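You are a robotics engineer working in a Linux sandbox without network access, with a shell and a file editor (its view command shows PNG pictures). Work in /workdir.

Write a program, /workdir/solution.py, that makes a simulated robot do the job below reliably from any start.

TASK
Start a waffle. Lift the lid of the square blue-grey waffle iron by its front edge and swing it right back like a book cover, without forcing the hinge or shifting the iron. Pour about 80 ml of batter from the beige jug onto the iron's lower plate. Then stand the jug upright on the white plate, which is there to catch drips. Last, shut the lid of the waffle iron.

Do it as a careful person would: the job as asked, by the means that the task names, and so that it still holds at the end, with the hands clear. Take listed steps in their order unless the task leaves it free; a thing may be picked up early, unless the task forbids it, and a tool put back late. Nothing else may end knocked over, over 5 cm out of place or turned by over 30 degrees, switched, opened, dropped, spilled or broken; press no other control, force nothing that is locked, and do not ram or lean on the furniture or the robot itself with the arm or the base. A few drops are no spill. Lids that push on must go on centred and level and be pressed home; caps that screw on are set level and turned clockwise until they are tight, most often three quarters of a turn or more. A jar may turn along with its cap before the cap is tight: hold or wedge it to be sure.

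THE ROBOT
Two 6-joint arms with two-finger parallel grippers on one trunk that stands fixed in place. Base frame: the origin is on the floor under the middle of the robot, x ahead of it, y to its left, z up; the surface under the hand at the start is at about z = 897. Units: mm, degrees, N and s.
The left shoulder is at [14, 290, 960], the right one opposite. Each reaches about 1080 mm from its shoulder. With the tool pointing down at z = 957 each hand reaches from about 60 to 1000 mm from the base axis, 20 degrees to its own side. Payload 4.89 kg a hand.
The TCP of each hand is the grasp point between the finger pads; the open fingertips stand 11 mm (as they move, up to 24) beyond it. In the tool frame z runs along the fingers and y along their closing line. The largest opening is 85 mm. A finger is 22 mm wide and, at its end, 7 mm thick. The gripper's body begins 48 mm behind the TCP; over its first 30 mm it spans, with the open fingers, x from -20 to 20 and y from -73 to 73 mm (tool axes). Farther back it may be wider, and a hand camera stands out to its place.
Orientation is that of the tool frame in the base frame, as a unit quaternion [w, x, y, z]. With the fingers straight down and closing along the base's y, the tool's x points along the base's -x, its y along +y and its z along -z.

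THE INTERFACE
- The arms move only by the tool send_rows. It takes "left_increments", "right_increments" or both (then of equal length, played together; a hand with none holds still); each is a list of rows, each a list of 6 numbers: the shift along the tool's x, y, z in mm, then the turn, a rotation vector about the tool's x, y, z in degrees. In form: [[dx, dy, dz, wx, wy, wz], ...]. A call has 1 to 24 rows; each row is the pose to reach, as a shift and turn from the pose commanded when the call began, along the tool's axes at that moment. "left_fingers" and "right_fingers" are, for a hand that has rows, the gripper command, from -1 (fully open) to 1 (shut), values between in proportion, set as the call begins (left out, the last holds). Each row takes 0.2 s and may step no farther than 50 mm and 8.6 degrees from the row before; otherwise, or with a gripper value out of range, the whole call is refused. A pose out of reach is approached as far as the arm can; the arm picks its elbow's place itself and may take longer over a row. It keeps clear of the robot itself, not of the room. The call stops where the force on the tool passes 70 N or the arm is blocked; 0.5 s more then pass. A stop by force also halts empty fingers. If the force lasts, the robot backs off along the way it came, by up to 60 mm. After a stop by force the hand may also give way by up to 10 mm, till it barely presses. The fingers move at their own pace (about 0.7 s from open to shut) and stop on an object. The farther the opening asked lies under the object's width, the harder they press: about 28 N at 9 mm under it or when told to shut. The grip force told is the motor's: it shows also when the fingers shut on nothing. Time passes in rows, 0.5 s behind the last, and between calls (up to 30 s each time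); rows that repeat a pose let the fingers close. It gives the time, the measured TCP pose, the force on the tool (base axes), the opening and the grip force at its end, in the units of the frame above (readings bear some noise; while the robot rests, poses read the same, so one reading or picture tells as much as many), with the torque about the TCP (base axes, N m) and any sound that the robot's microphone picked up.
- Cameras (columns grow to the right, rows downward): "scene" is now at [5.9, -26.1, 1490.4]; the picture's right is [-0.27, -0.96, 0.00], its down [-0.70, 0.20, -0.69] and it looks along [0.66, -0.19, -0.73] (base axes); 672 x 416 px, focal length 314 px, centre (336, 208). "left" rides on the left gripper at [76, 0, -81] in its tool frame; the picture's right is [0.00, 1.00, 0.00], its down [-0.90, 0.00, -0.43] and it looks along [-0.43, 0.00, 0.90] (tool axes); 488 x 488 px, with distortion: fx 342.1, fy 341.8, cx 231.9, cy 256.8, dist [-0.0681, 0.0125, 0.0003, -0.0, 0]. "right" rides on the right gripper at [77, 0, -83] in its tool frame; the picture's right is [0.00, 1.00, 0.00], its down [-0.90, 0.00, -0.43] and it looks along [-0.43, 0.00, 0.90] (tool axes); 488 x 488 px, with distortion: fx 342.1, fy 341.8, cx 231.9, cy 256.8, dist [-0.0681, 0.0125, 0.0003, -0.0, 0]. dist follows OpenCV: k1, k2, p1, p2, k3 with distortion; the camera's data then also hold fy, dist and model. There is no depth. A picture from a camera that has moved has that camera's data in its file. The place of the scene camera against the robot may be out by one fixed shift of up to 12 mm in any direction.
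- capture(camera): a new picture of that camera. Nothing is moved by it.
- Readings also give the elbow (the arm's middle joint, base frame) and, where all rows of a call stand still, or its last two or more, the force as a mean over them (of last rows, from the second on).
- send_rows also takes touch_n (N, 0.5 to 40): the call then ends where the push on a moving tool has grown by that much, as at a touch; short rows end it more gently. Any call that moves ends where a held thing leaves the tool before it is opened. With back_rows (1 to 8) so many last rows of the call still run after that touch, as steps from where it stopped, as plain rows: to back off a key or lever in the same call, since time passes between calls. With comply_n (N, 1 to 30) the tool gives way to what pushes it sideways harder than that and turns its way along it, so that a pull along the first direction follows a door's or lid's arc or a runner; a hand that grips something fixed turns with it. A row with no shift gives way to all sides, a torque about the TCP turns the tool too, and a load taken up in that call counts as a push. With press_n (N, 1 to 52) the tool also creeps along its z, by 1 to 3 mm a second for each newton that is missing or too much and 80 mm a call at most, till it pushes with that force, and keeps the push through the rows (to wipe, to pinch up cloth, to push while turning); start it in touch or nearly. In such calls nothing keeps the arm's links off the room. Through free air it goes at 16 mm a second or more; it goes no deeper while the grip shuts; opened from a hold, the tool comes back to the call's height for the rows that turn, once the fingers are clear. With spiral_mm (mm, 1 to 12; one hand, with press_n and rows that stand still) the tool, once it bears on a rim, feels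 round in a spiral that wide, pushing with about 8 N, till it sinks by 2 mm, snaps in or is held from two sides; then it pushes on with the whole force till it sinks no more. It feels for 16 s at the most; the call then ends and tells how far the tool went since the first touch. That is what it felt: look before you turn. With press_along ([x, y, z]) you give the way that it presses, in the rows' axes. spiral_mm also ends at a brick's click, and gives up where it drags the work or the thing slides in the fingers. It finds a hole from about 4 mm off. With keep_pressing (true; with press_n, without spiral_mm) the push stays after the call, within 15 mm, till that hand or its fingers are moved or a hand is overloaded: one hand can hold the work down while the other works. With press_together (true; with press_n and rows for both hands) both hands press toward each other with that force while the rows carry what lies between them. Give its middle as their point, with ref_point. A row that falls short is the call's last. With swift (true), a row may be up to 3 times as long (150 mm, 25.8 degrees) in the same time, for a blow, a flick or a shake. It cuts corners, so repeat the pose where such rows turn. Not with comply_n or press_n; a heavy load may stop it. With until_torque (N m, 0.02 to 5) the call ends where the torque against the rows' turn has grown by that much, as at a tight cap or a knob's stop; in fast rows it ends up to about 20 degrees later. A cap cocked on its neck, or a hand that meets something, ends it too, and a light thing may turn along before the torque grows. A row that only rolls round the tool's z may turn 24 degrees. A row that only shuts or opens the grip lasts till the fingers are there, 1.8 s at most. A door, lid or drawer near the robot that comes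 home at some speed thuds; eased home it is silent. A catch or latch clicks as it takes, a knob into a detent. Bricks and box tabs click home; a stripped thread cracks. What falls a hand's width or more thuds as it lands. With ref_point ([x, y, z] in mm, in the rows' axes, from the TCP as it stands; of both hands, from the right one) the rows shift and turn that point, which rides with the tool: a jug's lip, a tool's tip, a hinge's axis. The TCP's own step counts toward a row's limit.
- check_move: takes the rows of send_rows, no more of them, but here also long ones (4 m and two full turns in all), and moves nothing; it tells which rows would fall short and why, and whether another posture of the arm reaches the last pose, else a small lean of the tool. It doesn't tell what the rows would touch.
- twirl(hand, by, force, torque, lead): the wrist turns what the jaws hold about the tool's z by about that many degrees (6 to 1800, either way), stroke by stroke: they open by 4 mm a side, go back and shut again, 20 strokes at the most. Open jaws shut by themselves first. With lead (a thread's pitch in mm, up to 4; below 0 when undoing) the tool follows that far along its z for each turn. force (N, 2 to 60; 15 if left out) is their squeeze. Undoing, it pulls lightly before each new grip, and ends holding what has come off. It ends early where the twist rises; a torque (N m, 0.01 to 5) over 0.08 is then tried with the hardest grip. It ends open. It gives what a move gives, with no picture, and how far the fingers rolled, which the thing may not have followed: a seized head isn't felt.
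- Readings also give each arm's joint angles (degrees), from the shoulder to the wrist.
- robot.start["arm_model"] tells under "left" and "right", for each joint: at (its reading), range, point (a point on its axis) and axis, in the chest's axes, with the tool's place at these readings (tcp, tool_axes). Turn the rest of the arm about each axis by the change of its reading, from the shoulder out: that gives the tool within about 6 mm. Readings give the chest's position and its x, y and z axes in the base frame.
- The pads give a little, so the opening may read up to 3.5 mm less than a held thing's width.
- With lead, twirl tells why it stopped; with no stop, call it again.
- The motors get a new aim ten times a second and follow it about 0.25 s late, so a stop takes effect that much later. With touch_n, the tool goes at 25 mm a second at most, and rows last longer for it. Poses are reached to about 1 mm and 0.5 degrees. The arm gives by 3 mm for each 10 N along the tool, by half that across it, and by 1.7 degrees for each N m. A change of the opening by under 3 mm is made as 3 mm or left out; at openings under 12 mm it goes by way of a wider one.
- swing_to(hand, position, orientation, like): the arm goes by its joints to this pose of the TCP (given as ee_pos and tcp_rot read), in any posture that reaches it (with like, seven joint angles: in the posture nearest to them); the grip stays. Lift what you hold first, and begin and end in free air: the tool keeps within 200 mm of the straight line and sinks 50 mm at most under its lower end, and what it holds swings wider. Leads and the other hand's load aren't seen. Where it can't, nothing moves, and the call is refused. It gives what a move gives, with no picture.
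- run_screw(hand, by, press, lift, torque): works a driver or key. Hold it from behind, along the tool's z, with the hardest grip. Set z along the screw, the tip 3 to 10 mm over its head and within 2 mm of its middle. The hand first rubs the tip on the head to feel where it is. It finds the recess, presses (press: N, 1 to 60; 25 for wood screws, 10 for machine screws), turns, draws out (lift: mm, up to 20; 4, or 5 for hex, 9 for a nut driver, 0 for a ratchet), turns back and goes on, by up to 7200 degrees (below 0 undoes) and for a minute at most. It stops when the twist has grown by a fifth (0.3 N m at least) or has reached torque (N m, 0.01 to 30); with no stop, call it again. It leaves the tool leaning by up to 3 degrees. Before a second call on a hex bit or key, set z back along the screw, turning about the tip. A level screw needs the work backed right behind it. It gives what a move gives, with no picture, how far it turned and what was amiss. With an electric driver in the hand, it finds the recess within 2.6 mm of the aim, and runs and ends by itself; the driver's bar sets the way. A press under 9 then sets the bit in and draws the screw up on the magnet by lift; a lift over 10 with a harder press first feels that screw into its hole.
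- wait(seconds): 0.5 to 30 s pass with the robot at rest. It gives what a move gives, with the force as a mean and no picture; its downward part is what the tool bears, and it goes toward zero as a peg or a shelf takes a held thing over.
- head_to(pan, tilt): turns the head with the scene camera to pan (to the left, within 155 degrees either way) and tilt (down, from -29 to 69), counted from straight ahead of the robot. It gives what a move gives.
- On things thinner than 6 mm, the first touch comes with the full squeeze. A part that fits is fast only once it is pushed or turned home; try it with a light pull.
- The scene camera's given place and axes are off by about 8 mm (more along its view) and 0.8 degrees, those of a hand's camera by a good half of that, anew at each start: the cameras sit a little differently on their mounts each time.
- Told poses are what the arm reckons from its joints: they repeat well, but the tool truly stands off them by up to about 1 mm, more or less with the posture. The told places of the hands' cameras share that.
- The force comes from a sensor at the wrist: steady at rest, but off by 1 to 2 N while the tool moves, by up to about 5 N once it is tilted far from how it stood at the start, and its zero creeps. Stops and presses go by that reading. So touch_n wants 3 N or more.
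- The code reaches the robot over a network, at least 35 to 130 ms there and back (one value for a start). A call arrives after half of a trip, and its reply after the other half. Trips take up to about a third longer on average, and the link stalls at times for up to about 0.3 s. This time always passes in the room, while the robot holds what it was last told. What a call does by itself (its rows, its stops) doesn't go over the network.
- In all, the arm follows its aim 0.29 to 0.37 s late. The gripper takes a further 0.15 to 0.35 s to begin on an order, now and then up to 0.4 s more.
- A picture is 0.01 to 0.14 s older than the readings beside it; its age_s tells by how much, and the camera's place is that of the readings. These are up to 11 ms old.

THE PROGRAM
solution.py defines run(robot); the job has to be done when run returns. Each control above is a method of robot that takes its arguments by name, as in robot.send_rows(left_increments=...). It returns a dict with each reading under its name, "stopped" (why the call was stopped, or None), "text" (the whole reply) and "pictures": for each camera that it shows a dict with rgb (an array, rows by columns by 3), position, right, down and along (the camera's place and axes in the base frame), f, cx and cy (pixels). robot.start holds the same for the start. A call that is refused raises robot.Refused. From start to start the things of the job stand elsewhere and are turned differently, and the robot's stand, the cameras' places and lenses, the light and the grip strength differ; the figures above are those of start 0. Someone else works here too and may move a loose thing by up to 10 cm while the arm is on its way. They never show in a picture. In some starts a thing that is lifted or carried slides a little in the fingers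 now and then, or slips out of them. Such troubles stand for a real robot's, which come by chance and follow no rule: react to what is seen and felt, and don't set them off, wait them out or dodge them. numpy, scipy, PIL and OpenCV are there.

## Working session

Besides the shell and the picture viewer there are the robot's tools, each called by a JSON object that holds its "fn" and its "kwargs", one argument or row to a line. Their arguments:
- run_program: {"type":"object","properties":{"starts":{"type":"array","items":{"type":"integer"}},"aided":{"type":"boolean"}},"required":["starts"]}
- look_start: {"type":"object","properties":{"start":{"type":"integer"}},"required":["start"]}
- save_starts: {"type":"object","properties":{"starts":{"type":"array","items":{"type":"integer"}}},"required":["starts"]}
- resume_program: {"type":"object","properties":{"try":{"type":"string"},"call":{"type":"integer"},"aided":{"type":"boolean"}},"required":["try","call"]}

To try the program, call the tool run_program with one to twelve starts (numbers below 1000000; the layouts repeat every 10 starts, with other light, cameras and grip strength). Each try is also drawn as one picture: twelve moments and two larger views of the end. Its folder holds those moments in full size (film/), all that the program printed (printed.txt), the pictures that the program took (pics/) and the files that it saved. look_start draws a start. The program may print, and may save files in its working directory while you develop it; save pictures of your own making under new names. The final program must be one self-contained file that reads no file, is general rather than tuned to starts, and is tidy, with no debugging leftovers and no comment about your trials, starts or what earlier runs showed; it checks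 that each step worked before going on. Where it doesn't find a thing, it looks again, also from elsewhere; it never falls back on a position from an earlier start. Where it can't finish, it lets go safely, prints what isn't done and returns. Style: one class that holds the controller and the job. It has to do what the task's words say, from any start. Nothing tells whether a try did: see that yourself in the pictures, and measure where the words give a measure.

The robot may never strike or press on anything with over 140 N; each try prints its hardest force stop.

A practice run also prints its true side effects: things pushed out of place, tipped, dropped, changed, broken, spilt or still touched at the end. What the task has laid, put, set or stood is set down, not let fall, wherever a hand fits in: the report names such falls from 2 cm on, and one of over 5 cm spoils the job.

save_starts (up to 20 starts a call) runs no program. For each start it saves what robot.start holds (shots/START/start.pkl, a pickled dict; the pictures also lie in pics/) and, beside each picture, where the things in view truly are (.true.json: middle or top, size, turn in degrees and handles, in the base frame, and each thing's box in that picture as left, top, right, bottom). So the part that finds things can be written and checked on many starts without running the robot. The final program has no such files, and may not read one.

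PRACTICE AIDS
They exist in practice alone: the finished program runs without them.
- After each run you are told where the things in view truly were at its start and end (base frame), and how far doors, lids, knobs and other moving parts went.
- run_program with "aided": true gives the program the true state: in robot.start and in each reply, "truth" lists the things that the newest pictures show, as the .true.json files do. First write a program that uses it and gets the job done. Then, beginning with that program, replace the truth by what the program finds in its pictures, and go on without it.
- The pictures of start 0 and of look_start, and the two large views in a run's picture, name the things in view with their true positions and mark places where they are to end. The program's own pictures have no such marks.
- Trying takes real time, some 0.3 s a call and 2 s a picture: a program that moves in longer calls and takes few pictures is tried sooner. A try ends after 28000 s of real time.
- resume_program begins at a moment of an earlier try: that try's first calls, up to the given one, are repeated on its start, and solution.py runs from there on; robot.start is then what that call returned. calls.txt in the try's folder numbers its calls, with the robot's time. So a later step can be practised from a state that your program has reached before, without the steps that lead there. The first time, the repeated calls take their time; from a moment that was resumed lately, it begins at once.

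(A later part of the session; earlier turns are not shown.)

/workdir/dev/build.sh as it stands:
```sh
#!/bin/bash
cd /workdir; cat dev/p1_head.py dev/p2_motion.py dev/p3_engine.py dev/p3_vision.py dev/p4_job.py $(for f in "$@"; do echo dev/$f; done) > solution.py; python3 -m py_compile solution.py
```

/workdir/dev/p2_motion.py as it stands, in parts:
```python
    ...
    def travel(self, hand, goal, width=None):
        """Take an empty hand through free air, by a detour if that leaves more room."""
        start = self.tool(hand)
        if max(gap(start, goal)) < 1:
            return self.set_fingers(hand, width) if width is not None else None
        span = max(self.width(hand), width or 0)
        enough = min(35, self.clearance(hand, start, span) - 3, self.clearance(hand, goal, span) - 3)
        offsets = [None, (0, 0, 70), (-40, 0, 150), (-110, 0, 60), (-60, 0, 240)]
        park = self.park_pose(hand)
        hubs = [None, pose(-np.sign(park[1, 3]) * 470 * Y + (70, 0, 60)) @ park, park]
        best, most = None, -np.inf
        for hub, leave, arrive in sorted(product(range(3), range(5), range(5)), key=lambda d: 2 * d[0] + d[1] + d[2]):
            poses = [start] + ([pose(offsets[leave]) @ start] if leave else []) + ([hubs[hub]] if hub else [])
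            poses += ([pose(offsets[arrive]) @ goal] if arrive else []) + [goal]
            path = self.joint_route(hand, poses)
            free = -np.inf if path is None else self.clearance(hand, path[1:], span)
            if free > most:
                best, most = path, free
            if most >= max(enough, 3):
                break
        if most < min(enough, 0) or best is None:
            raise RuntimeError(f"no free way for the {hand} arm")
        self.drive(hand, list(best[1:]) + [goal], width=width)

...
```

```bash
cd /workdir; cat dev/p4_job.py
```

```text
    # ------------------------------------------------------------------ the lid

    def lid_path(self, style, angles):
        """Tool poses that hold the lid's bar at these lid angles. The round bar turns between the pads."""
        shut_pitch, skew, camera_side, along = style
        angles = np.asarray(angles, float)
        pitch = np.interp(angles, (15, 75), (shut_pitch, 32))
        bar = swung(LID_HINGE, Y, angles) @ np.r_[LID_BAR + along * Y, 1]
        rotation = turn(Y, pitch) @ turn(Z, skew) @ pointing(0, 0) @ turn(Z, 90 * camera_side)
        return self.at["iron"] @ pose(bar[..., :3], rotation) @ pose(-3 * Z)

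    def plan_lid(self):
        """The hand and the style of grip that swing the lid with most room to spare."""
        best = (-np.inf, -np.inf, None, None)
        for hand in HANDS:
            for style in product((35, 48, 60, 72), (0, 25, -25), (1, -1), (0, 15, -15)):
                cost = 0.4 * (style[0] - 35) + 0.2 * abs(style[1]) + 0.2 * abs(style[3])
                if 30 - cost <= best[0]:
                    continue
                arc = self.lid_path(style, np.linspace(0, LID_OPEN, 11))
                path = np.vstack([arc[:1] @ pose(-70 * Z), arc, arc[-1:] @ pose(-70 * Z)])
                free = self.clearance(hand, path, 40, ("lid", "iron"), other=self.park_pose(self.other(hand)))
                if min(free, 30) - cost > best[0]:
                    best = (min(free, 30) - cost, free, hand, style)
        if best[1] < 0:
            raise RuntimeError("the lid's handle cannot be reached")
        return best[2:]

    def take_lid(self):
        """Close a hand on the lid's bar. Returns the hand, the style of its grip and its force reading without load."""
        for attempt in range(4):
            hand, style = self.plan_lid()
            self.park(self.other(hand))
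            self.travel(hand, self.lid_path(style, self.lid_angle) @ pose(-70 * Z), width=42)
            if self.confirm_lid(hand) or attempt > 0:
                goal = self.lid_path(style, self.lid_angle)
                self.drive(hand, straight(self.tool(hand), goal @ pose(-45 * Z), 15)[1:])
                if not self.follow(hand, straight(self.tool(hand), goal, 5)[1:], touch_n=6):
                    self.pause(0.5)
                    zero = self.force(hand)
                    self.set_fingers(hand, 0)
                    if 11 < self.width(hand) < 20:
                        return hand, style, zero
                self.back_off(hand, 42)
            self.locate("iron")
        raise RuntimeError("the lid's handle could not be gripped")

    def back_off(self, hand, width, distance=70):
        """Open the fingers and draw them straight back."""
        self.set_fingers(hand, width)
        here = self.tool(hand)
        self.follow(hand, straight(here, here @ pose(-distance * Z), 10)[1:])

    def force(self, hand):
        return np.array(self.state.get(hand + "_mean force", self.state[hand + "_contact_force"]), float)

    def lead_lid(self, hand, style, end, zero):
        """Lead the gripped lid to an angle in short arcs, giving way to any pull towards or away from the hinge."""
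        axes, offset = self.at["iron"][:3, :3], np.zeros(3)
        marks = np.linspace(self.lid_angle, end, int(abs(end - self.lid_angle) / 6) + 2)
        for start, stop in zip(marks, marks[1:]):
            radial = axes @ turn(Y, start) @ unit(LID_BAR - LID_HINGE)
            force = self.force(hand) - zero
            self.dbg_arc(hand, start, force, radial, offset)
            if np.linalg.norm(force) > 25 or self.width(hand) < 8:
                return None
            change = np.clip(0.18 * (force @ radial), -2, 2) * radial + 0.1 * (force @ axes[:, 1]) * axes[:, 1]
            shares = np.array([0.2, 0.4, 0.6, 0.8, 1, 1, 1])
            path = pose(offset + shares[:, None] * change) @ self.lid_path(style, start + shares * (stop - start))
            offset += change
            if self.follow(hand, path, bound=True):
                return None
            self.lid_angle = stop
        return offset

    def swing_lid(self, opening):
        """Open or shut the lid, and see that it stays so."""
        for _ in range(3):
            hand, style, zero = self.take_lid()
            near, end = (94.0, 98.0) if opening else (5.0, -4.0)
            offset = self.lead_lid(hand, style, near, zero)
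            if offset is not None:
                creep = np.linspace(near, end, 25)[1:]
                self.follow(hand, pose(offset) @ self.lid_path(style, creep), bound=True, touch_n=4)
                self.lid_angle = max(end, 0.0)
            self.back_off(hand, 34)
            if not self.confirm_lid(hand):
                self.locate("iron")
            if self.lid_angle > 95 if opening else self.lid_angle < 1.5:
                return
        raise RuntimeError(f"the lid stands at {self.lid_angle:.0f} degrees")

    # ------------------------------------------------------------------ planning for the jug

    @staticmethod
    def handle_grip(side, slant):
        """Tool pose in the jug's frame: level, from one side, with the handle's upper bar lying on the lower pad.

        The pads thus bear the jug's weight and moment without relying on friction."""
        rotation = turn(Y, -JUG_BAR_SLOPE) @ pointing(side * (90 - slant), 0) @ turn(Z, 90 * side)
        return pose(JUG_BAR, rotation) @ pose(-2 * Z)

    @staticmethod
    def upright(grip, position, azimuth):
        """Jug poses, upright at a position and turned so that the hand that holds it points towards an azimuth."""
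        return pose(position, turn(Z, np.asarray(azimuth) - heading(grip[:3, 2])))

    @staticmethod
    def raised(T, grip):
        """A tool pose lifted so that the jug is at carrying height."""
        return pose((COUNTER_Z + CARRY_HEIGHT - (T @ np.linalg.inv(grip))[2, 3]) * Z) @ T

    def carry_path(self, grip, start, goal, rows=None):
        """Tool poses that carry the jug, upright and with a soft start and end, between two tool poses."""
        a, b = (T @ np.linalg.inv(grip) for T in (start, goal))
        azimuths = heading(start[:3, 2]), heading(goal[:3, 2])
        if rows is None:
            rows = int(max(gap(a, b)[0] / 15, abs(azimuths[1] - azimuths[0]) / 4, gap(start, goal)[0] / 18)) + 4
        s = eased(rows)
        position = a[:3, 3] + s[:, None] * (b[:3, 3] - a[:3, 3])
        return self.upright(grip, position, azimuths[0] + s * (azimuths[1] - azimuths[0])) @ grip

    def pour_path(self, grip, azimuth, tilts):
        """Tool poses that tilt the jug, with its lip just short of the pan's middle and its handle at one height."""
        facing = self.upright(grip, np.zeros(3), azimuth)[:3, :3]
        rotation = facing @ turn(Y, np.atleast_1d(tilts))
        height = CARRY_HEIGHT + JUG_BAR[2] + rotation[:, 2] @ (JUG_LIP - JUG_BAR)
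        lip = self.at["iron"][:3, 3] - 10 * facing[:, 0] + height[:, None] * Z
        return pose(lip, rotation) @ pose(-JUG_LIP) @ grip

    def room_to_carry(self, hand, path, grip, touching=()):
        """The clearance for a level hand along a path, with the other hand parked."""
        return self.clearance(hand, path, 28, touching, grip, self.park_pose(self.other(hand), STEEP), LEVEL)

    def plan_pour(self, hand, grip, start):
        """The best (merit, hand azimuth) for pouring, coming from a tool pose."""
        options = []
        for azimuth in range(-80, 81, 10):
            tilting = self.pour_path(grip, azimuth, np.linspace(0, 72, 7))
            path = np.vstack([self.carry_path(grip, start, tilting[0], 6), tilting])
            free = self.room_to_carry(hand, path, grip, ("iron",))
            options.append((min(free, 35) - 0.02 * abs(azimuth - heading(start[:3, 2])), azimuth))
        return max(options)

    def plan_standing(self, hand, grip, start, spots, touching):
        """The best (clearance, tool pose) with the jug standing on one of some spots, coming from a tool pose."""
        options = []
        for spot, azimuth in product(spots, range(-90, 91, 15)):
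            jug = self.upright(grip, spot, azimuth)
            T = jug @ grip
            path = np.vstack([self.carry_path(grip, start, self.raised(T, grip), 5), [T]])
            free = min(self.room_to_carry(hand, path, grip, touching),
                       self.room_to_carry(hand, T @ pose(-70 * Z), None, ("jug",)))
            room_at_lid = np.linalg.norm(apply(jug, [JUG_BAR]) - apply(self.at["iron"], [LID_BAR - 60 * X]))
            merit = min(free, 20) + 0.05 * min(room_at_lid, 150) - 0.02 * sum(gap(start, T))
            options.append((merit, free, T))
        return max(options, key=lambda option: option[0])[1:]

    def plan_placing(self, hand, grip, start):
        """As plan_standing, for the plate: its middle, or a little beyond if that is close to the lid's handle."""
        middle = self.at["plate"][:3, 3] + PLATE_FLOOR * Z
        away = (middle - apply(self.at["iron"], [LID_BAR])[0]) * (1, 1, 0)
        spot = middle + np.clip(0.4 * (150 - np.linalg.norm(away)), 0, 12) * unit(away)
        return self.plan_standing(hand, grip, start, [spot], ("counter", "plate"))

    def plan_jug(self, jug):
        """The best (merit, hand, grip) for picking the jug up, pouring from it and putting it on the plate."""
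        best = (0.0, None, None)
        for slant, side, hand in product((0, 10, -10), (1, -1), HANDS):
            grip, cost = self.handle_grip(side, slant), 1.2 * abs(slant)
            T = jug @ grip
            before, lifted = T @ pose(-70 * Z), self.raised(T, grip)
            free = min(self.room_to_carry(hand, [pose(90 * Z) @ before, before, T, lifted], None, ("jug",)) + 10, 35)
            if free - cost > best[0]:
                free = min(free, self.plan_pour(hand, grip, lifted)[0])
            if free - cost > best[0]:
                free = min(free, self.plan_placing(hand, grip, lifted)[0] + 10)
            if free - cost > best[0]:
                best = (free - cost, hand, grip)
        return best

    def plan_turning(self):
        """A hand and the tool poses with which it turns the standing jug to where its handle is easy to take."""
        jug, best = self.at["jug"], (0.0, None, None)
        for angle in sorted(range(-180, 181, 15), key=abs)[1:]:
            cost = 0.05 * abs(angle)
            if 25 - cost <= best[0]:
                break
            turning = jug @ pose(rotation=turn(Z, np.linspace(0, angle, abs(angle) // 3 + 1)))
            merit = min(self.plan_jug(turning[-1])[0], 25)
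            for hand, roll in product(HANDS, (0, 180)):
                grip = pose(JUG_BAR - 4 * X, pointing(roll, 90))
                path = turning @ grip
                way = np.vstack([pose(70 * Z) @ path[:1], path[::5], pose(70 * Z) @ path[-1:]])
                free = self.clearance(hand, way, 34, ("counter",), grip, self.park_pose(self.other(hand), STEEP), STEEP)
                if min(merit, free + 10) - cost > best[0]:
                    best = (min(merit, free + 10) - cost, hand, path)
        return best[1:]

    def plan_gauging(self):
        """A tool pose for holding the jug, over the plate if possible, and one for looking straight into it."""
        hand, start = self.holder, self.aim[self.holder]
        spots = [self.at["plate"][:3, 3], *apply(self.room, [(-235, 0, 0), (-235, -100, 0)])] + CARRY_HEIGHT * Z
        best = (0.0, None, None)
        for (rank, spot), azimuth in product(enumerate(spots), (0, 30, -30, 60, -60)):
            cost = 5 * rank + 0.02 * abs(azimuth - heading(start[:3, 2]))
            if 25 - cost <= best[0]:
                continue
            T = self.upright(self.grip, spot, azimuth) @ self.grip
            free = min(25, self.room_to_carry(hand, self.carry_path(self.grip, start, T, 5), self.grip),
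                       self.plan_pour(hand, self.grip, T)[0])
            if free - cost > best[0]:
                room, _, view = self.viewpoint([self.other(hand)], spot + JUG_HEIGHT * Z, (165,), (103.5,),
                                               (0, 30, -30, 60, -60, 90, -90, 120, -120, 150, -150), other=T)
                if min(free, room) - cost > best[0]:
                    best = (min(free, room) - cost, T, view)
        if best[1] is None:
            raise RuntimeError("there is no place to look into the jug")
        return best[1:]

    # ------------------------------------------------------------------ handling the jug

    def make_ready(self, hand, wrist_sign):
        """Put one hand's wrist in a posture, and the other hand out of its way."""
        self.set_wrist(self.other(hand), STEEP)
        self.park(self.other(hand))
        self.set_wrist(hand, wrist_sign)

    def feel_way(self, hand, goal, mm=4.0):
        """Move straight to a pose in short rows, stopping at a light touch. True if nothing was met."""
        return not self.follow(hand, straight(self.tool(hand), goal, mm)[1:], touch_n=4.5)

    def grip_handle(self, hand, goal, opening):
        """Move straight in and close on the jug's handle. False, with the hand drawn back, if it is not there."""
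        if self.feel_way(hand, goal):
            self.set_fingers(hand, 0)
            if FLAT_GRIP[0] < self.width(hand) < FLAT_GRIP[1]:
                return True
        self.back_off(hand, opening)
        return False

    def turn_jug(self, hand, path):
        """Turn the standing jug on the spot, by its handle from above."""
        self.make_ready(hand, STEEP)
        self.travel(hand, path[0] @ pose(-70 * Z), width=34)
        if self.grip_handle(hand, path[0], 34):
            self.follow(hand, path[1:], bound=True)
            self.back_off(hand, 34)

    def take_jug(self):
        """Grip the jug by its handle and lift it."""
        for attempt in range(7):
            self.locate("jug")
            merit, hand, grip = self.plan_jug(self.at["jug"])
            turner, turning = self.plan_turning() if merit < 5 else (None, None)
            if turner:
                self.turn_jug(turner, turning)
                continue
            if not hand:
                break
            self.make_ready(hand, LEVEL)
            before = self.at["jug"] @ grip @ pose(-70 * Z)
            self.travel(hand, pose(90 * Z) @ before, width=28)
            if (self.feel_way(hand, before) and (self.confirm_jug(hand) or attempt > 2)
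                    and self.grip_handle(hand, self.at["jug"] @ grip, 28)):
                self.holder, self.grip = hand, grip
                self.carry(straight(self.aim[hand], pose(15 * Z) @ self.aim[hand], 3)[1:])
                return self.bring(self.raised(self.aim[hand], grip))
            self.drive(hand, straight(self.tool(hand), pose(90 * Z) @ before, 15)[1:])
        raise RuntimeError("the jug's handle could not be gripped")

    def check_width(self):
        """Feel that the handle's bar still lies flat between the pads."""
        if not FLAT_GRIP[0] < self.width(self.holder) < FLAT_GRIP[1]:
            raise InterruptedError

    def carry(self, path):
        """Follow a path with the jug, feeling on the way that it stays in the fingers."""
        for first in range(0, len(path), 12):
            try:
                self.drive(self.holder, path[first:first + 12], bound=first > 0)
            finally:
                self.check_width()

    def bring(self, goal):
        self.carry(self.carry_path(self.grip, self.aim[self.holder], goal))

    def set_down(self, standing):
        """Lower the jug till it touches, ease it upright on the lower finger if it hung, and draw the finger out."""
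        hand, jug = self.holder, standing @ np.linalg.inv(self.grip)
        self.feel_way(hand, pose(-12 * Z) @ standing, 1.2)
        self.dbg_land(standing)
        arc = jug @ swung(JUG_TOE, Y, np.arange(0, 51)) @ np.r_[self.grip[:3, 3], 1]
        back = [arc[0, k] - np.interp(self.tool(hand)[2, 3], arc[:, 2], arc[:, k]) for k in range(3)]
        self.at["jug"], self.holder = pose(np.multiply(back, (1, 1, 0))) @ jug, None
        if back[2] < -5:
            self.set_fingers(hand, 28)
            self.feel_way(hand, pose(back) @ self.tool(hand), 2)
        self.back_off(hand, 28)

    def set_aside(self):
        """Stand the jug on a free spot of the counter, however it sits in the fingers.

        A jug that has slid hangs forward from the handle's bend, which spreads the fingers."""
        hand = self.holder
        self.pause(0.5)
        if self.width(hand) < 5:
            self.at["jug"], self.holder = on_counter(*self.frame("jug")[:2, 3]), None
            return self.back_off(hand, 28)
        slid, here = np.interp(self.width(hand), (13.5, 17), (0, 1)), self.tool(hand)
        self.grip = pose(slid * (JUG_BEND - JUG_BAR)) @ swung(JUG_BAR, Y, -25 * slid) @ self.grip
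        level = self.upright(self.grip, np.zeros(3), heading(here[:3, 2])) @ self.grip
        self.drive(hand, straight(here, self.raised(pose(here[:3, 3], level[:3, :3]), self.grip), 8, 3)[1:])
        spots = apply(self.room, list(product((-260, -210), range(-330, 100, 60), (0,))))
        free, T = self.plan_standing(hand, self.grip, self.aim[hand], spots, ("counter",))
        if free < 0:
            raise RuntimeError("there is no room to put the jug down")
        for goal in (self.raised(T, self.grip), pose(75 * Z) @ T):
            self.drive(hand, self.carry_path(self.grip, self.aim[hand], goal))
        self.set_down(T)

    def with_jug(self, task):
        """Do a task with the jug in hand. If it slides in the fingers, put it down, grip it anew and go on."""
        for _ in range(8):
            try:
                if not self.holder:
                    self.take_jug()
                return task()
            except InterruptedError:
                print("The jug slid in the fingers.")
                self.set_aside()
        raise RuntimeError("the jug does not stay in the fingers")

    # ------------------------------------------------------------------ pouring

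    def gauge(self):
        """Show the jug to the other hand's camera. Returns the ml in it and renews the knowledge of the grip."""
        watcher, (place, view) = self.other(self.holder), self.plan_gauging()
        self.bring(place)
        try:
            for roll in (0, 25, -25):
                self.travel(watcher, swung(self.frame("jug")[:3, 3], Z, roll) @ view, width=85)
                level = self.read_level(watcher)
                if level is not None:
                    return self.volume_below(level)
        finally:
            self.park(watcher)
        raise RuntimeError("the batter's level cannot be read")

    @staticmethod
    def volume_below(level):
        """The ml in the upright jug at a level above its foot."""
        low, high = np.interp((JUG_FLOOR, level), (JUG_FLOOR, JUG_HEIGHT), JUG_BORE)
        return np.pi * (level - JUG_FLOOR) * (low * low + low * high + high * high) / 3000

    @staticmethod
    def tilt_that_keeps(volume):
        """The tilt at which just this many ml stay behind the lip."""
        tilts = np.arange(88.0, 0, -0.5)
        z = np.linspace(JUG_FLOOR, JUG_HEIGHT, 200)
        radius = np.interp(z, (JUG_FLOOR, JUG_HEIGHT), JUG_BORE)
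        shore = np.clip((JUG_LIP[0] - (JUG_LIP[2] - z) / np.tan(np.radians(tilts))[:, None]) / radius, -1, 1)
        area = radius ** 2 * (np.arccos(shore) - shore * np.sqrt(1 - shore ** 2))
        return float(np.interp(volume, area.mean(1) * (JUG_HEIGHT - JUG_FLOOR) / 1000, tilts))

    def pour_once(self, onset, tilt):
        """Tilt the jug over the pan, slowly from where the batter reaches the lip, let it run, and right the jug."""
        hand, dry = self.holder, min(onset, tilt) - 10
        if np.linalg.inv(self.grip)[2, 3] > 22:  # the jug has crept towards the fingertips
            raise InterruptedError
        merit, azimuth = self.plan_pour(hand, self.grip, self.aim[hand])
        if merit < 0:
            raise RuntimeError("the pan cannot be reached with the jug")
        self.bring(self.pour_path(self.grip, azimuth, 0)[0])
        self.carry(self.pour_path(self.grip, azimuth, dry * eased(12)))
        try:
            aim = dry
            for share in (0.4, 0.7, 1, 1, 1, 1):
                last, aim = aim, dry + share * (tilt - dry) - np.interp(self.width(hand), *JUG_SAG)
                self.carry(self.pour_path(self.grip, azimuth, np.linspace(last, aim, 9)[1:]))
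            self.dbg_pour(onset, tilt)
        finally:
            self.drive(hand, self.pour_path(self.grip, azimuth, lean(self.frame("jug")) - 25 * eased(10)))
        self.check_width()
        self.carry(self.pour_path(self.grip, azimuth, (aim - 25) * (1 - eased(12))))

    def pour(self):
        """Pour the portion in a first, short helping and then the rest, gauging the jug in between."""
        left = self.gauge()
        self.full = self.full or left
        self.inspect_iron(0)
        self.park(self.other(self.holder))
        share, excess = 0.55, 0.0
        for _ in range(6):
            missing = PORTION_ML - (self.full - left)
            if missing < 7:
                return print(f"Poured {self.full - left:.0f} ml.")
            tilt = self.tilt_that_keeps(left - share * missing) + excess
            self.pour_once(self.tilt_that_keeps(left), tilt)
            before, left = left, self.gauge()
            print(f"   poured {self.full - left:.0f} of {self.full:.0f}; excess {tilt - self.tilt_that_keeps(left):.2f}")
            share = 1.0 if before - left > 5 else share
            excess += np.clip(tilt - self.tilt_that_keeps(left) - excess, -3, 1.5)
        raise RuntimeError(f"only {self.full - left:.0f} ml came out")

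    # ------------------------------------------------------------------ the job

    def lower_onto_plate(self):
        """Hold the jug over the plate, see that the plate is there, and set the jug down."""
        hand = self.holder
        for _ in range(4):
            free, T = self.plan_placing(hand, self.grip, self.aim[hand])
            if free < 0:
                break
            self.bring(self.raised(T, self.grip))
            self.bring(pose(70 * Z) @ T)
            plate, spot = self.at["plate"], T @ np.linalg.inv(self.grip)
            self.locate("plate")
            self.park(self.other(hand))
            shift = self.at["plate"][:3, 3] - plate[:3, 3]
            if np.linalg.norm(shift) < 25:
                T = self.upright(self.grip, spot[:3, 3] + shift, heading(T[:3, 2])) @ self.grip
                self.bring(pose(16 * Z) @ T)
                return self.set_down(T)
            self.bring(self.raised(T, self.grip))
        raise RuntimeError("the plate cannot be reached with the jug")

    def place_jug(self):
        """Stand the jug on the plate, and see that it stands there."""
        for _ in range(3):
            self.with_jug(self.lower_onto_plate)
            for hand in HANDS:
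                self.set_wrist(hand, STEEP)
            self.locate("jug")
            self.locate("plate")
            if np.linalg.norm((self.at["jug"] - self.at["plate"])[:2, 3]) < 25:
                return
        raise RuntimeError("the jug does not stand on the plate")

    def withdraw(self):
        """Put down the jug if it is still held, and take the hands out of the way."""
        if self.holder:
            self.set_aside()
        for hand in HANDS:
            if self.width(hand) < 25:
                self.back_off(hand, 34)
            self.park(hand)

    def run(self):
        steps = [("find the iron, the jug and the plate", self.survey),
                 ("open the lid", lambda: self.swing_lid(True)),
                 ("pour the batter", lambda: self.with_jug(self.pour)),
                 ("stand the jug on the plate", self.place_jug),
                 ("shut the lid", lambda: self.swing_lid(False))]
        try:
            while steps:
                steps[0][1]()
                print(round(self.state["t"]), "done:", steps[0][0])
                steps.pop(0)
        except (RuntimeError, self.robot.Refused) as trouble:
            print(f"Stopped, as {trouble}. Not done: {'; '.join(name for name, _ in steps)}.")
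        try:
            self.withdraw()
        except (RuntimeError, self.robot.Refused) as trouble:
            print(f"Not done: taking the hands away ({trouble}).")
```

```bash
cd /workdir; cat dev/p5_debug.py; cat dev/fake.py; cat runs/019_start0/printed.txt
```

```text
class Debug(WaffleJob):
    OBLIQUE = False
    count = 0
    seen = {}
    def look(self, camera):
        import pickle, inspect
        real = self.robot.capture
        class R:
            def capture(_, camera):
                r = real(camera=camera); self.last = r; return r
        robot, self.robot = self.robot, R()
        view = WaffleJob.look(self, camera)
        self.robot = robot
        self.seen = {t['name']: t for t in self.last.get('truth') or []}
        self.count += 1
        tag = inspect.stack()[1].function
        pickle.dump({'pic': self.last['pictures'][camera], 'cam': camera, 'truth': self.last.get('truth'), 'tool': {h: self.tool(h) for h in HANDS},
                     'width': {h: self.width(h) for h in HANDS}, 'sign': {h: self.wrist_sign(h) for h in HANDS}, 'mount': dict(self.mount), 'at': dict(self.at),
                     'holder': self.holder, 'grip': self.grip, 'lid': self.lid_angle, 'state': {k: v for k, v in self.state.items() if 'force' in k or 'moment' in k}}, open(f'{self.count:02d}_{tag}.pkl', 'wb'))
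        return view
    def note(self, what, support, T, extra):
        np.set_printoptions(precision=1, suppress=True, linewidth=200)
        out = ''
        j, l, p = [self.seen.get(n) for n in ('batter jug', 'waffle iron lid', 'side plate')]
        if 'iron' in what and l:
            out = f"err {T[:3, 3] - (l['pivot'][0] - 100, l['pivot'][1], 897)} yaw {heading(T[:3, 0]):.1f} lid true {l['now']}"
        elif 'plate' in what and p:
            out = f"err {T[:2, 3] - p['centre'][:2]}"
        elif j and 'iron' not in what and 'plate' not in what:
            out = f"err {apply(T, [(-21, 0, 60)])[0] - j['centre']} yaw {(heading(np.cross(T[:3, 1], Z)) - j['yaw'] + 180) % 360 - 180:.1f} tilt {lean(T):.1f} true {j['tilt']}"
        elif not self.seen:
            out = f"at {T[:3, 3]} yaw {heading(np.cross(T[:3, 1], Z)):.1f} tilt {lean(T):.1f}"
        if self.holder:
            g = np.linalg.inv(T) @ self.tool(self.holder); side = np.sign(g[1, 2])
            d = np.linalg.inv(self.handle_grip(side, 0)) @ g
            if 'plate' not in what and 'iron' not in what: out += f" | grip {g[:3, 3] - JUG_BAR} {np.degrees(Rotation.from_matrix(g[:3,:3] @ self.handle_grip(side, 0)[:3,:3].T).as_rotvec())} w {self.width(self.holder)}"
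        print(round(self.state['t']), what, round(float(support), 2), np.round(extra, 2).tolist(), out)
    def dbg_arc(self, hand, start, force, radial, offset):
        self.arc = max(getattr(self, 'arc', 0), np.linalg.norm(force))
    def swing_lid(self, opening):
        self.arc = 0
        WaffleJob.swing_lid(self, opening)
        print('   lid force', round(self.arc, 1))
    def dbg_pour(self, onset, tilt):
        t = ''
        if self.robot.start.get('truth'):
            self.look(self.holder); t = self.seen.get('batter jug', {}).get('tilt')
        print('   onset', round(onset, 2), 'tilt', round(tilt, 2), 'true', t, 'width', self.width(self.holder))
    def dbg_land(self, standing):
        print('   landed', (self.state['stopped'] or '')[:20], (self.tool(self.holder) - standing)[:3, 3], self.width(self.holder))
    def check_width(self):
        w = self.width(self.holder)
        if w != getattr(self, 'w', None): print(round(self.state['t']), '   width', w)
        self.w = w
        WaffleJob.check_width(self)
    def feel_way(self, hand, goal, mm=4.0):
        r = WaffleJob.feel_way(self, hand, goal, mm)
        if not r and mm > 2: print(round(self.state['t']), '   TOUCHED', (np.linalg.inv(goal) @ self.tool(hand))[:3, 3], self.state[hand + '_contact_force'])
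        return r
    def plan_jug(self, jug):
        r = WaffleJob.plan_jug(self, jug)
        if jug is self.at['jug']: print('   jug plan', round(r[0]), r[1], r[1] and (round(heading(r[2][:3, 2])), 'azimuth', round(heading((jug @ r[2])[:3, 2]))))
        return r
    def plan_lid(self):
        r = WaffleJob.plan_lid(self); print('   lid plan', r); return r


def run(robot):
    Debug(robot).run()
"""kinematic dry run of the planner on saved and random layouts"""
import sys,json,pickle,time,os
exec(''.join(open('/workdir/dev/'+f).read() for f in ('p1_head.py','p2_motion.py','p3_engine.py','p3_vision.py','p4_job.py')))
def quat(T):
    q=Rotation.from_matrix(T[:3,:3]).as_quat(); return [q[3],*q[:3]]
class Fake:
    def __init__(s,n):
        s.start=pickle.load(open(f'/workdir/shots/{n%20}/start.pkl','rb')); s.start.pop('pictures')
        th={}
        for c in ['scene','left','right']:
            for t in json.load(open(f'/workdir/shots/{n%20}/pics/000_{c}.true.json'))['things']: th[t['name']]=t
        l=th['waffle iron lid']; j=th['batter jug']; R=turn(Z,j['yaw'])
        s.true={'iron':on_counter(l['pivot'][0]-100,l['pivot'][1]),'plate':on_counter(*th['side plate']['centre'][:2]),'jug':pose(np.array(j['centre'])-R@[-21,0,60],R)}
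        if n>=20:
            rng=np.random.default_rng(n)
            while True:
                I=s.true['iron'][:2,3]; big=n>=1000
                J=I+(rng.uniform(-275,-170),rng.uniform(-420,-60) if big else rng.uniform(-330,-100)); P=I+(rng.uniform(-265,-215),rng.uniform(-30,150) if big else rng.uniform(40,150))
                T=on_counter(*J,rng.uniform(-180,180)); h=apply(T,[(-90,0,0)])[0][:2]
                inside=lambda p,m:(p[0]>I[0]-125-m and abs(p[1]-I[1])<100+m) or (p[0]>I[0]-109-m and p[1]<I[1]-240+m)
                if np.linalg.norm(J-P)>175 and np.linalg.norm(h-P)>120 and not inside(J,60) and not inside(h,15): break
            s.true['jug']=T; s.true['plate']=on_counter(*P)
        s.st=dict(s.start); s.calls=0
    def send_rows(s,**k):
        s.calls+=1
        for h in HANDS:
            if h+'_increments' in k:
                rows=np.array(k[h+'_increments']); w,x,y,z=s.st[h+'_tcp_rot']
                T=pose(s.st[h+'_ee_pos'],Rotation.from_quat([x,y,z,w]).as_matrix())
                P=[T]+[T@pose(r[:3],Rotation.from_rotvec(np.radians(r[3:])).as_matrix()) for r in rows]
                for a,b in zip(P,P[1:]):
                    g=gap(a,b); assert g[0]<=50 and g[1]<=8.6,g
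                s.st[h+'_ee_pos']=P[-1][:3,3]; s.st[h+'_tcp_rot']=quat(P[-1]); s.st['t']+=0.2*len(rows)+0.5
                if h+'_fingers' in k: s.st[h+'_grip_width']=max(13,(1-k[h+'_fingers'])*42.5)
                s.st[h+'_mean force']=[0,0,0]
        s.st['stopped']=None
        return dict(s.st)
    def swing_to(s,hand,position,orientation,like):
        s.st[hand+'_ee_pos']=position; s.st[hand+'_tcp_rot']=orientation; s.st[hand+'_joint angles']=like; s.st['t']+=5; return dict(s.st)
    def head_to(s,**k): return dict(s.st)
    def wait(s,seconds): s.st['t']+=seconds; return dict(s.st)
    class Refused(Exception): pass
class Dry(WaffleJob):
    levels=None
    def look(s,c): return SimpleNamespace(frame=np.eye(4))
    def fit(s,view,thing,guess,extra=0.0,**k):
        if thing=='batter':
            s.levels=s.levels or [42,35,30]; return 1,guess,s.levels.pop(0)
        if thing=='iron': return 1,s.robot.true['iron'],s.lid_angle
        if thing=='plate': return 1,s.robot.true['plate'],0
        if thing=='body' and 'jug' not in s.at: return 1,s.robot.true['jug'],0
        return 1,guess,extra
    def note(s,*a): pass
    dbg_arc=dbg_pour=dbg_land=dbg_oblique=note
    def plan_lid(s):
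        r=super().plan_lid(); s.log.append(f'lid {r[0][0]} {r[1]}'); return r
    def plan_jug(s,jug):
        r=super().plan_jug(jug)
        if jug is s.at['jug'] and r[1]: s.log.append(f"jug {r[0]:.0f} {r[1][0]} {round(heading(r[2][:3,2]))} az {round(heading((jug@r[2])[:3,2]))}")
        return r
    def turn_jug(s,hand,path):
        super().turn_jug(hand,path); s.at['jug']=path[-1]@np.linalg.inv(path[0])@s.at['jug']; s.log.append(f'TURN {hand[0]} {3*len(path)-3}')
    def plan_gauging(s):
        r=super().plan_gauging(); s.log.append(f"gauge {np.linalg.norm((r[0]@np.linalg.inv(s.grip)-s.at['plate'])[:2,3]):.0f} {round(heading(r[0][:3,2]))}"); return r
def dry(n):
    global print
    t=time.time(); f=Fake(n); d=Dry(f); d.log=[]; out=[]; import builtins; print=lambda *a:out.append(' '.join(map(str,a)))
    try: d.run()
    except RuntimeError as e: d.log.append(f'FAIL {e}')
    d.log+=['FAIL '+o for o in out if 'not done' in o.lower()]
    builtins.print(n,(f.true['jug']-f.true['iron'])[:2,3].round(),round(heading(f.true['jug'][:3,0])),(f.true['plate']-f.true['iron'])[:2,3].round(),' | '.join(d.log),f.calls,round(f.st['t']),round(time.time()-t,1),flush=True)
if __name__=='__main__':
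    for n in range(int(sys.argv[1]),int(sys.argv[2])): dry(n)
20 inspect iron 0.52 -0.13 err [-0.6  1.  -0.2] yaw 0.7 lid true -0.0
20 done: find the iron, the jug and the plate
   lid plan ('left', (35, 0, 1, 0))
26 confirm iron 0.52 -0.3 err [-0.3  1.2 -0.4] yaw 0.4 lid true -0.0
77 confirm iron 0.79 98.46 err [-0.6 -0.5 -0.4] yaw 0.4 lid true 98.2
   lid force 5.9
77 done: open the lid
89 inspect jug 0.72 0.41 err [0.2 0.6 0. ] yaw -0.4 tilt 0.0 true 0
   jug plan 34 right (90, 'azimuth', -10)
107 confirm jug 0.65 0 err [ 0.  -1.1  1.6] yaw -0.6 tilt 0.0 true 0
117    width 11.7
136 see grip 0.55 0 err [-3.8 -0.1 -0.1] yaw 6.8 tilt 0.2 true 1 | grip [ 3.8 11.6 -0.3] [ -0.    0.  -10.1] w 11.7
136 level 0.77 37.67 err [-2.5 -0.6 -0.5] yaw 6.8 tilt 1.1 true 1 | grip [ 3.4 11.4  0.8] [ -0.7   1.1 -10.1] w 11.7
142 watch iron 0.55 0 err [35.  -0.8 -0.4] yaw 0.4 lid true 98.2
147 inspect iron 0.76 99.41 err [-1.5  0.  -0.6] yaw 0.3 lid true 98.2
162    width 11.2
   onset 56.82 tilt 60.21 true 58 width 11.2
194    width 11.7
194 see grip 0.62 0 err [-3.5 -0.2 -0.6] yaw -0.1 tilt 0.1 true 3 | grip [ 3.   8.1 -0.9] [-0.  -0.  -5.9] w 11.7
194 level 0.58 37.28 err [-0.9  0.6 -0.8] yaw -0.0 tilt 2.6 true 3 | grip [ 2.8  7.3 -0.3] [-2.5  0.7 -5.9] w 11.7
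   poured 2 of 209; excess 3.21
201 watch iron 0.56 0 err [34.4 -0.3 -0.6] yaw 0.3 lid true 98.2
206 inspect iron 0.75 99.19 err [-0.8  0.6 -0.8] yaw 0.2 lid true 98.2
221    width 14.3
224    width 14.8
The jug slid in the fingers.
   landed stopped in row 19 (r [-0.2  0.6 -1.1] 14.0
270 inspect jug 0.6 0.48 err [-0.8  0.7 -0.2] yaw 0.7 tilt 0.0 true 0
   jug plan 17 right (80, 'azimuth', 49)
288 confirm jug 0.67 0 err [0.7 0.1 1.4] yaw -0.4 tilt 0.0 true 0
296    width 12.5
312 see grip 0.54 0 err [ 1.5  2.6 -1.2] yaw -8.6 tilt 0.3 true 1 | grip [  0.8 -10.7   1.9] [ 1.1  0.1 -1.3] w 12.5
312 level 0.62 38.11 err [ 0.7  3.1 -0.8] yaw -8.6 tilt 0.7 true 1 | grip [  1.1 -10.7   0.9] [ 1.1 -0.8 -1.3] w 12.5
319 watch iron 0.51 0 err [35.4  1.7 -0.8] yaw 0.2 lid true 98.2
324 inspect iron 0.75 99.25 err [-0.9  0.4 -1.1] yaw 0.2 lid true 98.2
334    width 11.7
   onset 56.61 tilt 60.11 true 59 width 11.7
370 see grip 0.63 0 err [-0.8  1.1 -1. ] yaw 0.5 tilt 0.3 true 2 | grip [ 3.2  5.5 -0.1] [ 1.1  0.  -8.5] w 11.7
370 level 0.69 37.13 err [-0.4  0.3 -1.3] yaw 0.5 tilt 1.2 true 2 | grip [2.9 5.5 0.8] [ 1.3  0.9 -8.5] w 11.7
   poured 3 of 209; excess 3.03
376 watch iron 0.56 0 err [36.2  1.2 -1.1] yaw 0.2 lid true 98.2
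381 inspect iron 0.73 99.61 err [-1.2  0.1 -1.4] yaw 0.6 lid true 98.2
397    width 11.2
   onset 57.07 tilt 66.3 true 65 width 11.2
416    width 11.7
428 see grip 0.68 0 err [-1.6  0.9  0. ] yaw 0.8 tilt 0.2 true 2 | grip [ 3.1  6.4 -0.8] [ 1.1  0.  -8.9] w 11.7
428 level 0.66 26.67 err [-1.2 -0.  -0.3] yaw 0.8 tilt 1.1 true 2 | grip [2.8 6.5 0.2] [ 1.3  0.9 -8.9] w 11.7
   poured 70 of 209; excess 3.93
435 watch iron 0.55 0 err [37.   0.2 -1.4] yaw 0.6 lid true 98.4
440 inspect iron 0.77 99.07 err [-0.3  0.5 -1.3] yaw 0.3 lid true 98.4
455    width 11.2
   onset 62.37 tilt 67.2 true 66 width 11.2
475    width 11.7
487 see grip 0.66 0 err [-0.8  1.   0.2] yaw 0.6 tilt 0.3 true 2 | grip [ 3.2  6.  -0.4] [ 1.1  0.  -8.7] w 11.7
487 level 0.66 24.83 err [-0.4  0.1 -0.1] yaw 0.6 tilt 1.0 true 2 | grip [2.9 6.1 0.6] [ 1.3  0.9 -8.7] w 11.7
   poured 81 of 209; excess 3.81
Poured 81 ml.
494 done: pour the batter
503 see grip 0.74 0 err [-0.9  0.8  0.2] yaw 0.6 tilt 0.1 true 1 | grip [ 2.8  5.6 -0.6] [ 1.1  0.  -8.5] w 11.7
503 inspect plate 0.54 0 err [-0.9  0. ]
   landed stopped in row 17 (r [-0.1  0.6  0.5] 11.7
538 inspect jug 0.71 0.6 err [-0.1 -0.1  0. ] yaw 0.3 tilt 0.0 true 0
540 inspect plate 0.88 0 err [-1.2 -0.1]
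540 done: stand the jug on the plate
   lid plan ('right', (48, 0, -1, -15))
554 confirm iron 0.4 99.85 err [-0.4  0.2 -1.3] yaw 0.3 lid true 98.6
604 confirm iron 0.54 0.26 err [-1.  -0.   0.6] yaw 0.3 lid true -0.0
   lid force 13.3
604 done: shut the lid
```

```bash
cd /workdir; python3 - <<'E'
p='dev/p2_motion.py'; s=open(p).read()
s=s.replace("offsets = [None, (0, 0, 70), (-40, 0, 150), (-110, 0, 60), (-60, 0, 240)]","offsets = [None, (0, 0, 70), (-40, 0, 150), (-110, 0, 60), (0, 0, 200), (-60, 0, 240)]")
s=s.replace("product(range(3), range(5), range(5))","product(range(3), range(6), range(6))")
open(p,'w').write(s)
E
(python3 dev/fake.py 0 10; python3 dev/fake.py 20 35) > /tmp/a.txt 2>&1 & python3 dev/fake.py 35 60 > /tmp/b.txt 2>&1; wait; cat /tmp/a.txt /tmp/b.txt | cut -c1-250
```

```text
0 [-186. -328.] -100 [-230.  100.] lid l (35, 0, 1, 0) | jug 34 r 90 az -10 | gauge 0 30 | gauge 0 30 | gauge 0 30 | lid r (48, 0, -1, -15) 112 308 2.2
1 [-299. -216.] -106 [-265.  123.] lid l (35, 0, 1, 0) | jug 23 l 80 az -26 | gauge 0 -30 | gauge 0 -30 | gauge 0 -30 | lid l (60, 0, -1, 0) 118 325 1.9
2 [-214. -148.] -61 [-252.   93.] lid l (35, 0, 1, 0) | jug 35 r 90 az 29 | gauge 0 30 | gauge 0 30 | gauge 0 30 | lid l (60, 0, -1, -15) 109 303 1.5
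3 [-262. -196.] -102 [-230.  100.] lid l (35, 0, 1, 0) | jug 4 l 80 az -22 | TURN l 15 | jug 28 l 90 az -27 | gauge 0 -30 | gauge 0 0 | gauge 0 0 | lid r (48, 0, -1, -15) 129 356 2.1
4 [-228. -267.] 122 [-265.  122.] lid l (35, 0, 1, 0) | jug 25 r -90 az 32 | gauge 0 30 | gauge 0 30 | gauge 0 30 | lid l (60, 0, -1, 0) 115 300 2.1
5 [-229. -317.] 101 [-264.   69.] lid l (35, 0, 1, 0) | jug 9 r -100 az 1 | gauge 0 0 | gauge 0 0 | gauge 0 0 | lid l (48, 25, 1, -15) 109 295 2.2
6 [-181. -192.] 14 [-262.  121.] lid l (35, 0, 1, 0) | jug 35 l -90 az -76 | gauge 124 -60 | gauge 124 -60 | gauge 124 -60 | lid l (60, 0, -1, 0) 112 303 2.3
7 [-243. -118.] -10 [-230.  100.] lid l (35, 0, 1, 0) | TURN l 15 | jug 33 l -90 az -85 | gauge 0 -60 | gauge 0 -60 | gauge 0 -60 | lid r (48, 0, -1, -15) 121 347 2.1
8 [-272. -138.] -120 [-230.  100.] lid l (35, 0, 1, 15) | jug 35 l 90 az -30 | gauge 0 -30 | gauge 0 0 | gauge 0 0 | lid l (60, 0, -1, -15) 115 311 1.4
9 [-282. -163.] -130 [-254.  146.] lid l (35, 0, 1, 0) | jug 34 l 90 az -40 | gauge 147 -30 | gauge 147 0 | gauge 147 0 | lid l (60, 0, -1, 0) 117 308 1.7
20 [-246. -224.] -33 [-259.   97.] lid l (35, 0, 1, 0) | TURN l 30 | jug 34 r 90 az 27 | gauge 0 30 | gauge 0 30 | gauge 0 30 | lid r (48, 0, -1, -15) 123 338 2.4
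21 [-193. -191.] 47 [-230.   50.] lid l (35, 0, 1, 0) | jug 35 l -90 az -43 | gauge 50 -60 | gauge 50 -60 | gauge 50 -60 | lid l (60, 25, -1, -15) 119 311 2.7
22 [-237. -284.] -15 [-261.  112.] lid l (35, 0, 1, 0) | jug 13 l -80 az -95 | gauge 0 -60 | gauge 0 -60 | gauge 0 -60 | lid r (35, 0, -1, -15) 120 324 1.9
23 [-202. -182.] 55 [-259.   53.] lid l (35, 0, 1, 0) | jug 29 l -90 az -35 | gauge 0 -30 | gauge 0 -30 | gauge 0 -30 | lid l (48, 25, -1, 0) 117 311 1.8
24 [-240. -237.] 23 [-236.   96.] lid l (35, 0, 1, 0) | jug 35 l -90 az -67 | gauge 96 -60 | gauge 96 -60 | gauge 96 -60 | lid l (60, 0, -1, 0) 112 305 2.5
25 [-258. -330.] -179 [-254.   80.] lid l (35, 0, 1, 0) | jug 33 l 90 az -89 | gauge 0 -30 | gauge 0 0 | gauge 0 0 | lid l (60, 0, -1, -15) 118 319 1.8
26 [-223. -276.] 113 [-262.  118.] lid l (35, 0, 1, 0) | jug 26 r -90 az 23 | gauge 0 30 | gauge 0 30 | gauge 0 30 | lid l (60, 0, -1, 0) 114 300 2.2
27 [-233. -288.] -71 [-222.  140.] lid l (35, 0, 1, 0) | jug 7 r 80 az 9 | gauge 0 30 | gauge 0 30 | gauge 0 30 | lid r (35, 0, -1, 0) 112 316 2.2
28 [-240. -129.] 103 [-217.   99.] lid l (35, 0, 1, 0) | jug 30 r -90 az 13 | gauge 0 0 | gauge 0 0 | gauge 0 0 | lid r (48, 0, -1, -15) 110 300 1.4
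29 [-270. -214.] -133 [-239.   69.] lid l (35, 0, 1, 0) | jug 33 l 90 az -43 | gauge 0 -30 | gauge 0 0 | gauge 0 0 | lid l (60, 25, -1, 0) 117 312 1.6
30 [-250. -231.] 102 [-260.  105.] lid l (35, 0, 1, 0) | jug 23 r -100 az 2 | gauge 0 0 | gauge 0 0 | gauge 0 0 | lid r (48, 0, -1, 0) 113 310 1.8
31 [-180. -314.] 64 [-231.   92.] lid l (35, 0, 1, 0) | jug 25 r -90 az -26 | gauge 0 30 | gauge 0 30 | gauge 0 30 | lid l (60, 0, -1, -15) 109 295 1.5
32 [-258. -198.] 67 [-246.   76.] lid l (35, 0, 1, 0) | jug 35 r -90 az -23 | gauge 0 0 | gauge 0 0 | gauge 0 0 | lid l (72, 0, -1, -15) 108 301 1.4
33 [-228. -199.] 32 [-220.   68.] lid l (35, 0, 1, 0) | jug 35 l -90 az -58 | gauge 0 -60 | gauge 0 -60 | gauge 0 -60 | lid l (48, 25, -1, 0) 117 315 2.0
34 [-275. -129.] -6 [-253.  112.] lid l (35, 0, 1, 0) | TURN l 30 | jug 35 l -90 az -66 | gauge 113 -60 | gauge 113 -60 | gauge 113 -60 | lid l (60, 0, -1, 0) 118 314 2.9
35 [-240. -225.] -145 [-218.  144.] lid l (35, 0, 1, 0) | jug 34 l 90 az -55 | gauge 145 -60 | gauge 145 0 | gauge 145 0 | lid l (60, 0, -1, 0) 116 315 2.1
36 [-256. -238.] 66 [-220.   84.] lid l (35, 0, 1, -15) | jug 4 l -100 az -34 | TURN r 30 | jug 35 l -90 az -54 | gauge 86 -60 | gauge 86 -60 | gauge 86 -60 | lid l (60, 0, -1, -15) 118 324 3.2
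37 [-201. -178.] -65 [-262.  117.] lid l (35, 0, 1, 0) | jug 32 r 90 az 25 | gauge 0 30 | gauge 0 30 | gauge 0 30 | lid r (35, 0, -1, 0) 110 303 1.9
38 [-224. -273.] 156 [-229.  110.] lid l (35, 0, 1, 0) | TURN r 45 | jug 34 r -90 az 21 | gauge 0 30 | gauge 0 0 | gauge 0 0 | lid r (48, 0, -1, -15) 120 330 2.1
39 [-222. -206.] 29 [-258.   74.] lid l (35, 0, 1, 0) | jug 35 l -90 az -61 | gauge 77 -60 | gauge 77 -60 | gauge 77 -60 | lid l (60, 0, -1, -15) 117 308 2.6
40 [-198. -171.] 69 [-218.   47.] lid l (35, 0, 1, 0) | jug 34 r -90 az -21 | gauge 0 0 | gauge 0 0 | gauge 0 0 | FAIL Stopped, as the lid's handle cannot be reached. Not done: shut the lid. 86 249 2.2
41 [-238. -212.] 44 [-235.   77.] lid l (35, 0, 1, 0) | jug 35 l -90 az -46 | gauge 77 -60 | gauge 77 -60 | gauge 77 -60 | lid l (60, 0, -1, -15) 117 312 2.3
42 [-194. -229.] -146 [-222.  117.] lid l (35, 0, 1, 0) | jug 23 l 90 az -56 | gauge 0 -60 | gauge 0 0 | gauge 0 0 | lid r (35, 0, -1, -15) 113 318 1.3
43 [-207. -320.] 31 [-264.  132.] lid l (35, 0, 1, 0) | TURN r 30 | jug 35 l -90 az -89 | gauge 135 -60 | gauge 135 -60 | gauge 135 -60 | lid r (48, 0, -1, 0) 122 332 2.7
44 [-262. -271.] -122 [-245.  147.] lid l (35, 0, 1, 0) | jug 35 l 90 az -32 | gauge 0 -30 | gauge 0 0 | gauge 0 0 | lid l (60, 0, -1, 0) 118 326 1.7
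45 [-215. -208.] 4 [-227.  129.] lid l (35, 0, 1, 0) | jug 23 l -80 az -76 | gauge 130 -60 | gauge 130 -60 | gauge 130 -60 | lid l (60, 0, -1, 0) 112 304 2.3
46 [-266. -185.] 89 [-226.   96.] lid l (35, 0, 1, 0) | jug 10 r -80 az 9 | gauge 0 30 | gauge 0 30 | gauge 0 30 | lid l (60, 0, -1, -15) 107 289 2.2
47 [-197. -157.] 168 [-242.   51.] lid l (35, 0, 1, 0) | TURN r 45 | jug 34 r -90 az 33 | gauge 0 30 | gauge 0 0 | gauge 0 0 | FAIL Stopped, as the lid's handle cannot be reached. Not done: shut the lid. 95 281 2.2
48 [-234. -193.] 55 [-239.  116.] lid l (35, 0, 1, 0) | jug 20 l -90 az -35 | gauge 116 -60 | gauge 116 -60 | gauge 116 -60 | lid r (48, 0, -1, -15) 112 317 2.5
49 [-237. -194.] 56 [-245.  109.] lid l (35, 0, 1, 0) | jug 35 l -90 az -34 | gauge 109 -60 | gauge 109 -60 | gauge 109 -60 | lid l (60, 0, -1, 0) 118 312 2.4
50 [-192. -138.] -95 [-238.  147.] lid l (35, 0, 1, 15) | jug 35 l 90 az -5 | gauge 0 0 | gauge 0 30 | gauge 0 30 | lid r (48, 0, -1, 0) 117 324 2.0
51 [-176. -259.] 103 [-252.   64.] lid l (35, 0, 1, 0) | jug 27 r -90 az 13 | gauge 0 0 | gauge 0 0 | gauge 0 0 | lid l (72, 0, 1, 0) 109 291 1.9
52 [-210. -198.] 18 [-239.   41.] lid l (35, 0, 1, 0) | jug 35 l -90 az -72 | gauge 0 -60 | gauge 0 -60 | gauge 0 -60 | lid l (72, 0, 1, -15) 111 310 2.0
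53 [-274. -165.] -142 [-248.  143.] lid l (35, 0, 1, 0) | jug 27 l 90 az -52 | gauge 0 -30 | gauge 0 30 | gauge 0 30 | lid r (48, 0, -1, 0) 118 328 1.9
54 [-252. -211.] -149 [-261.  104.] lid l (35, 0, 1, 0) | jug 34 l 90 az -59 | gauge 0 -30 | gauge 0 0 | gauge 0 0 | lid l (60, 0, -1, 0) 118 326 1.7
55 [-188. -130.] -3 [-254.   65.] lid l (35, 0, 1, 0) | TURN l 30 | jug 31 l -90 az -63 | gauge 68 -60 | gauge 68 -60 | gauge 68 -60 | lid l (60, 25, 1, 0) 117 314 3.0
56 [-199. -326.] 16 [-216.  120.] lid l (35, 0, 1, 0) | jug 31 l -90 az -74 | gauge 121 -60 | gauge 121 -60 | gauge 121 -60 | lid l (60, 0, -1, -15) 114 312 2.4
57 [-203. -222.] -38 [-223.   77.] lid l (35, 0, 1, 0) | TURN r 30 | jug 35 r 90 az 22 | gauge 0 30 | gauge 0 30 | gauge 0 30 | lid l (60, 0, -1, -15) 122 329 2.9
58 [-243. -128.] 124 [-253.   63.] lid l (35, 0, 1, 0) | jug 32 r -90 az 34 | gauge 0 30 | gauge 0 0 | gauge 0 0 | lid l (60, 25, 1, 0) 107 292 2.1
59 [-213. -140.] -113 [-259.   82.] lid l (35, 0, 1, 0) | jug 35 l 90 az -23 | gauge 0 -30 | gauge 0 0 | gauge 0 0 | lid l (60, 0, -1, -15) 117 311 1.4
```

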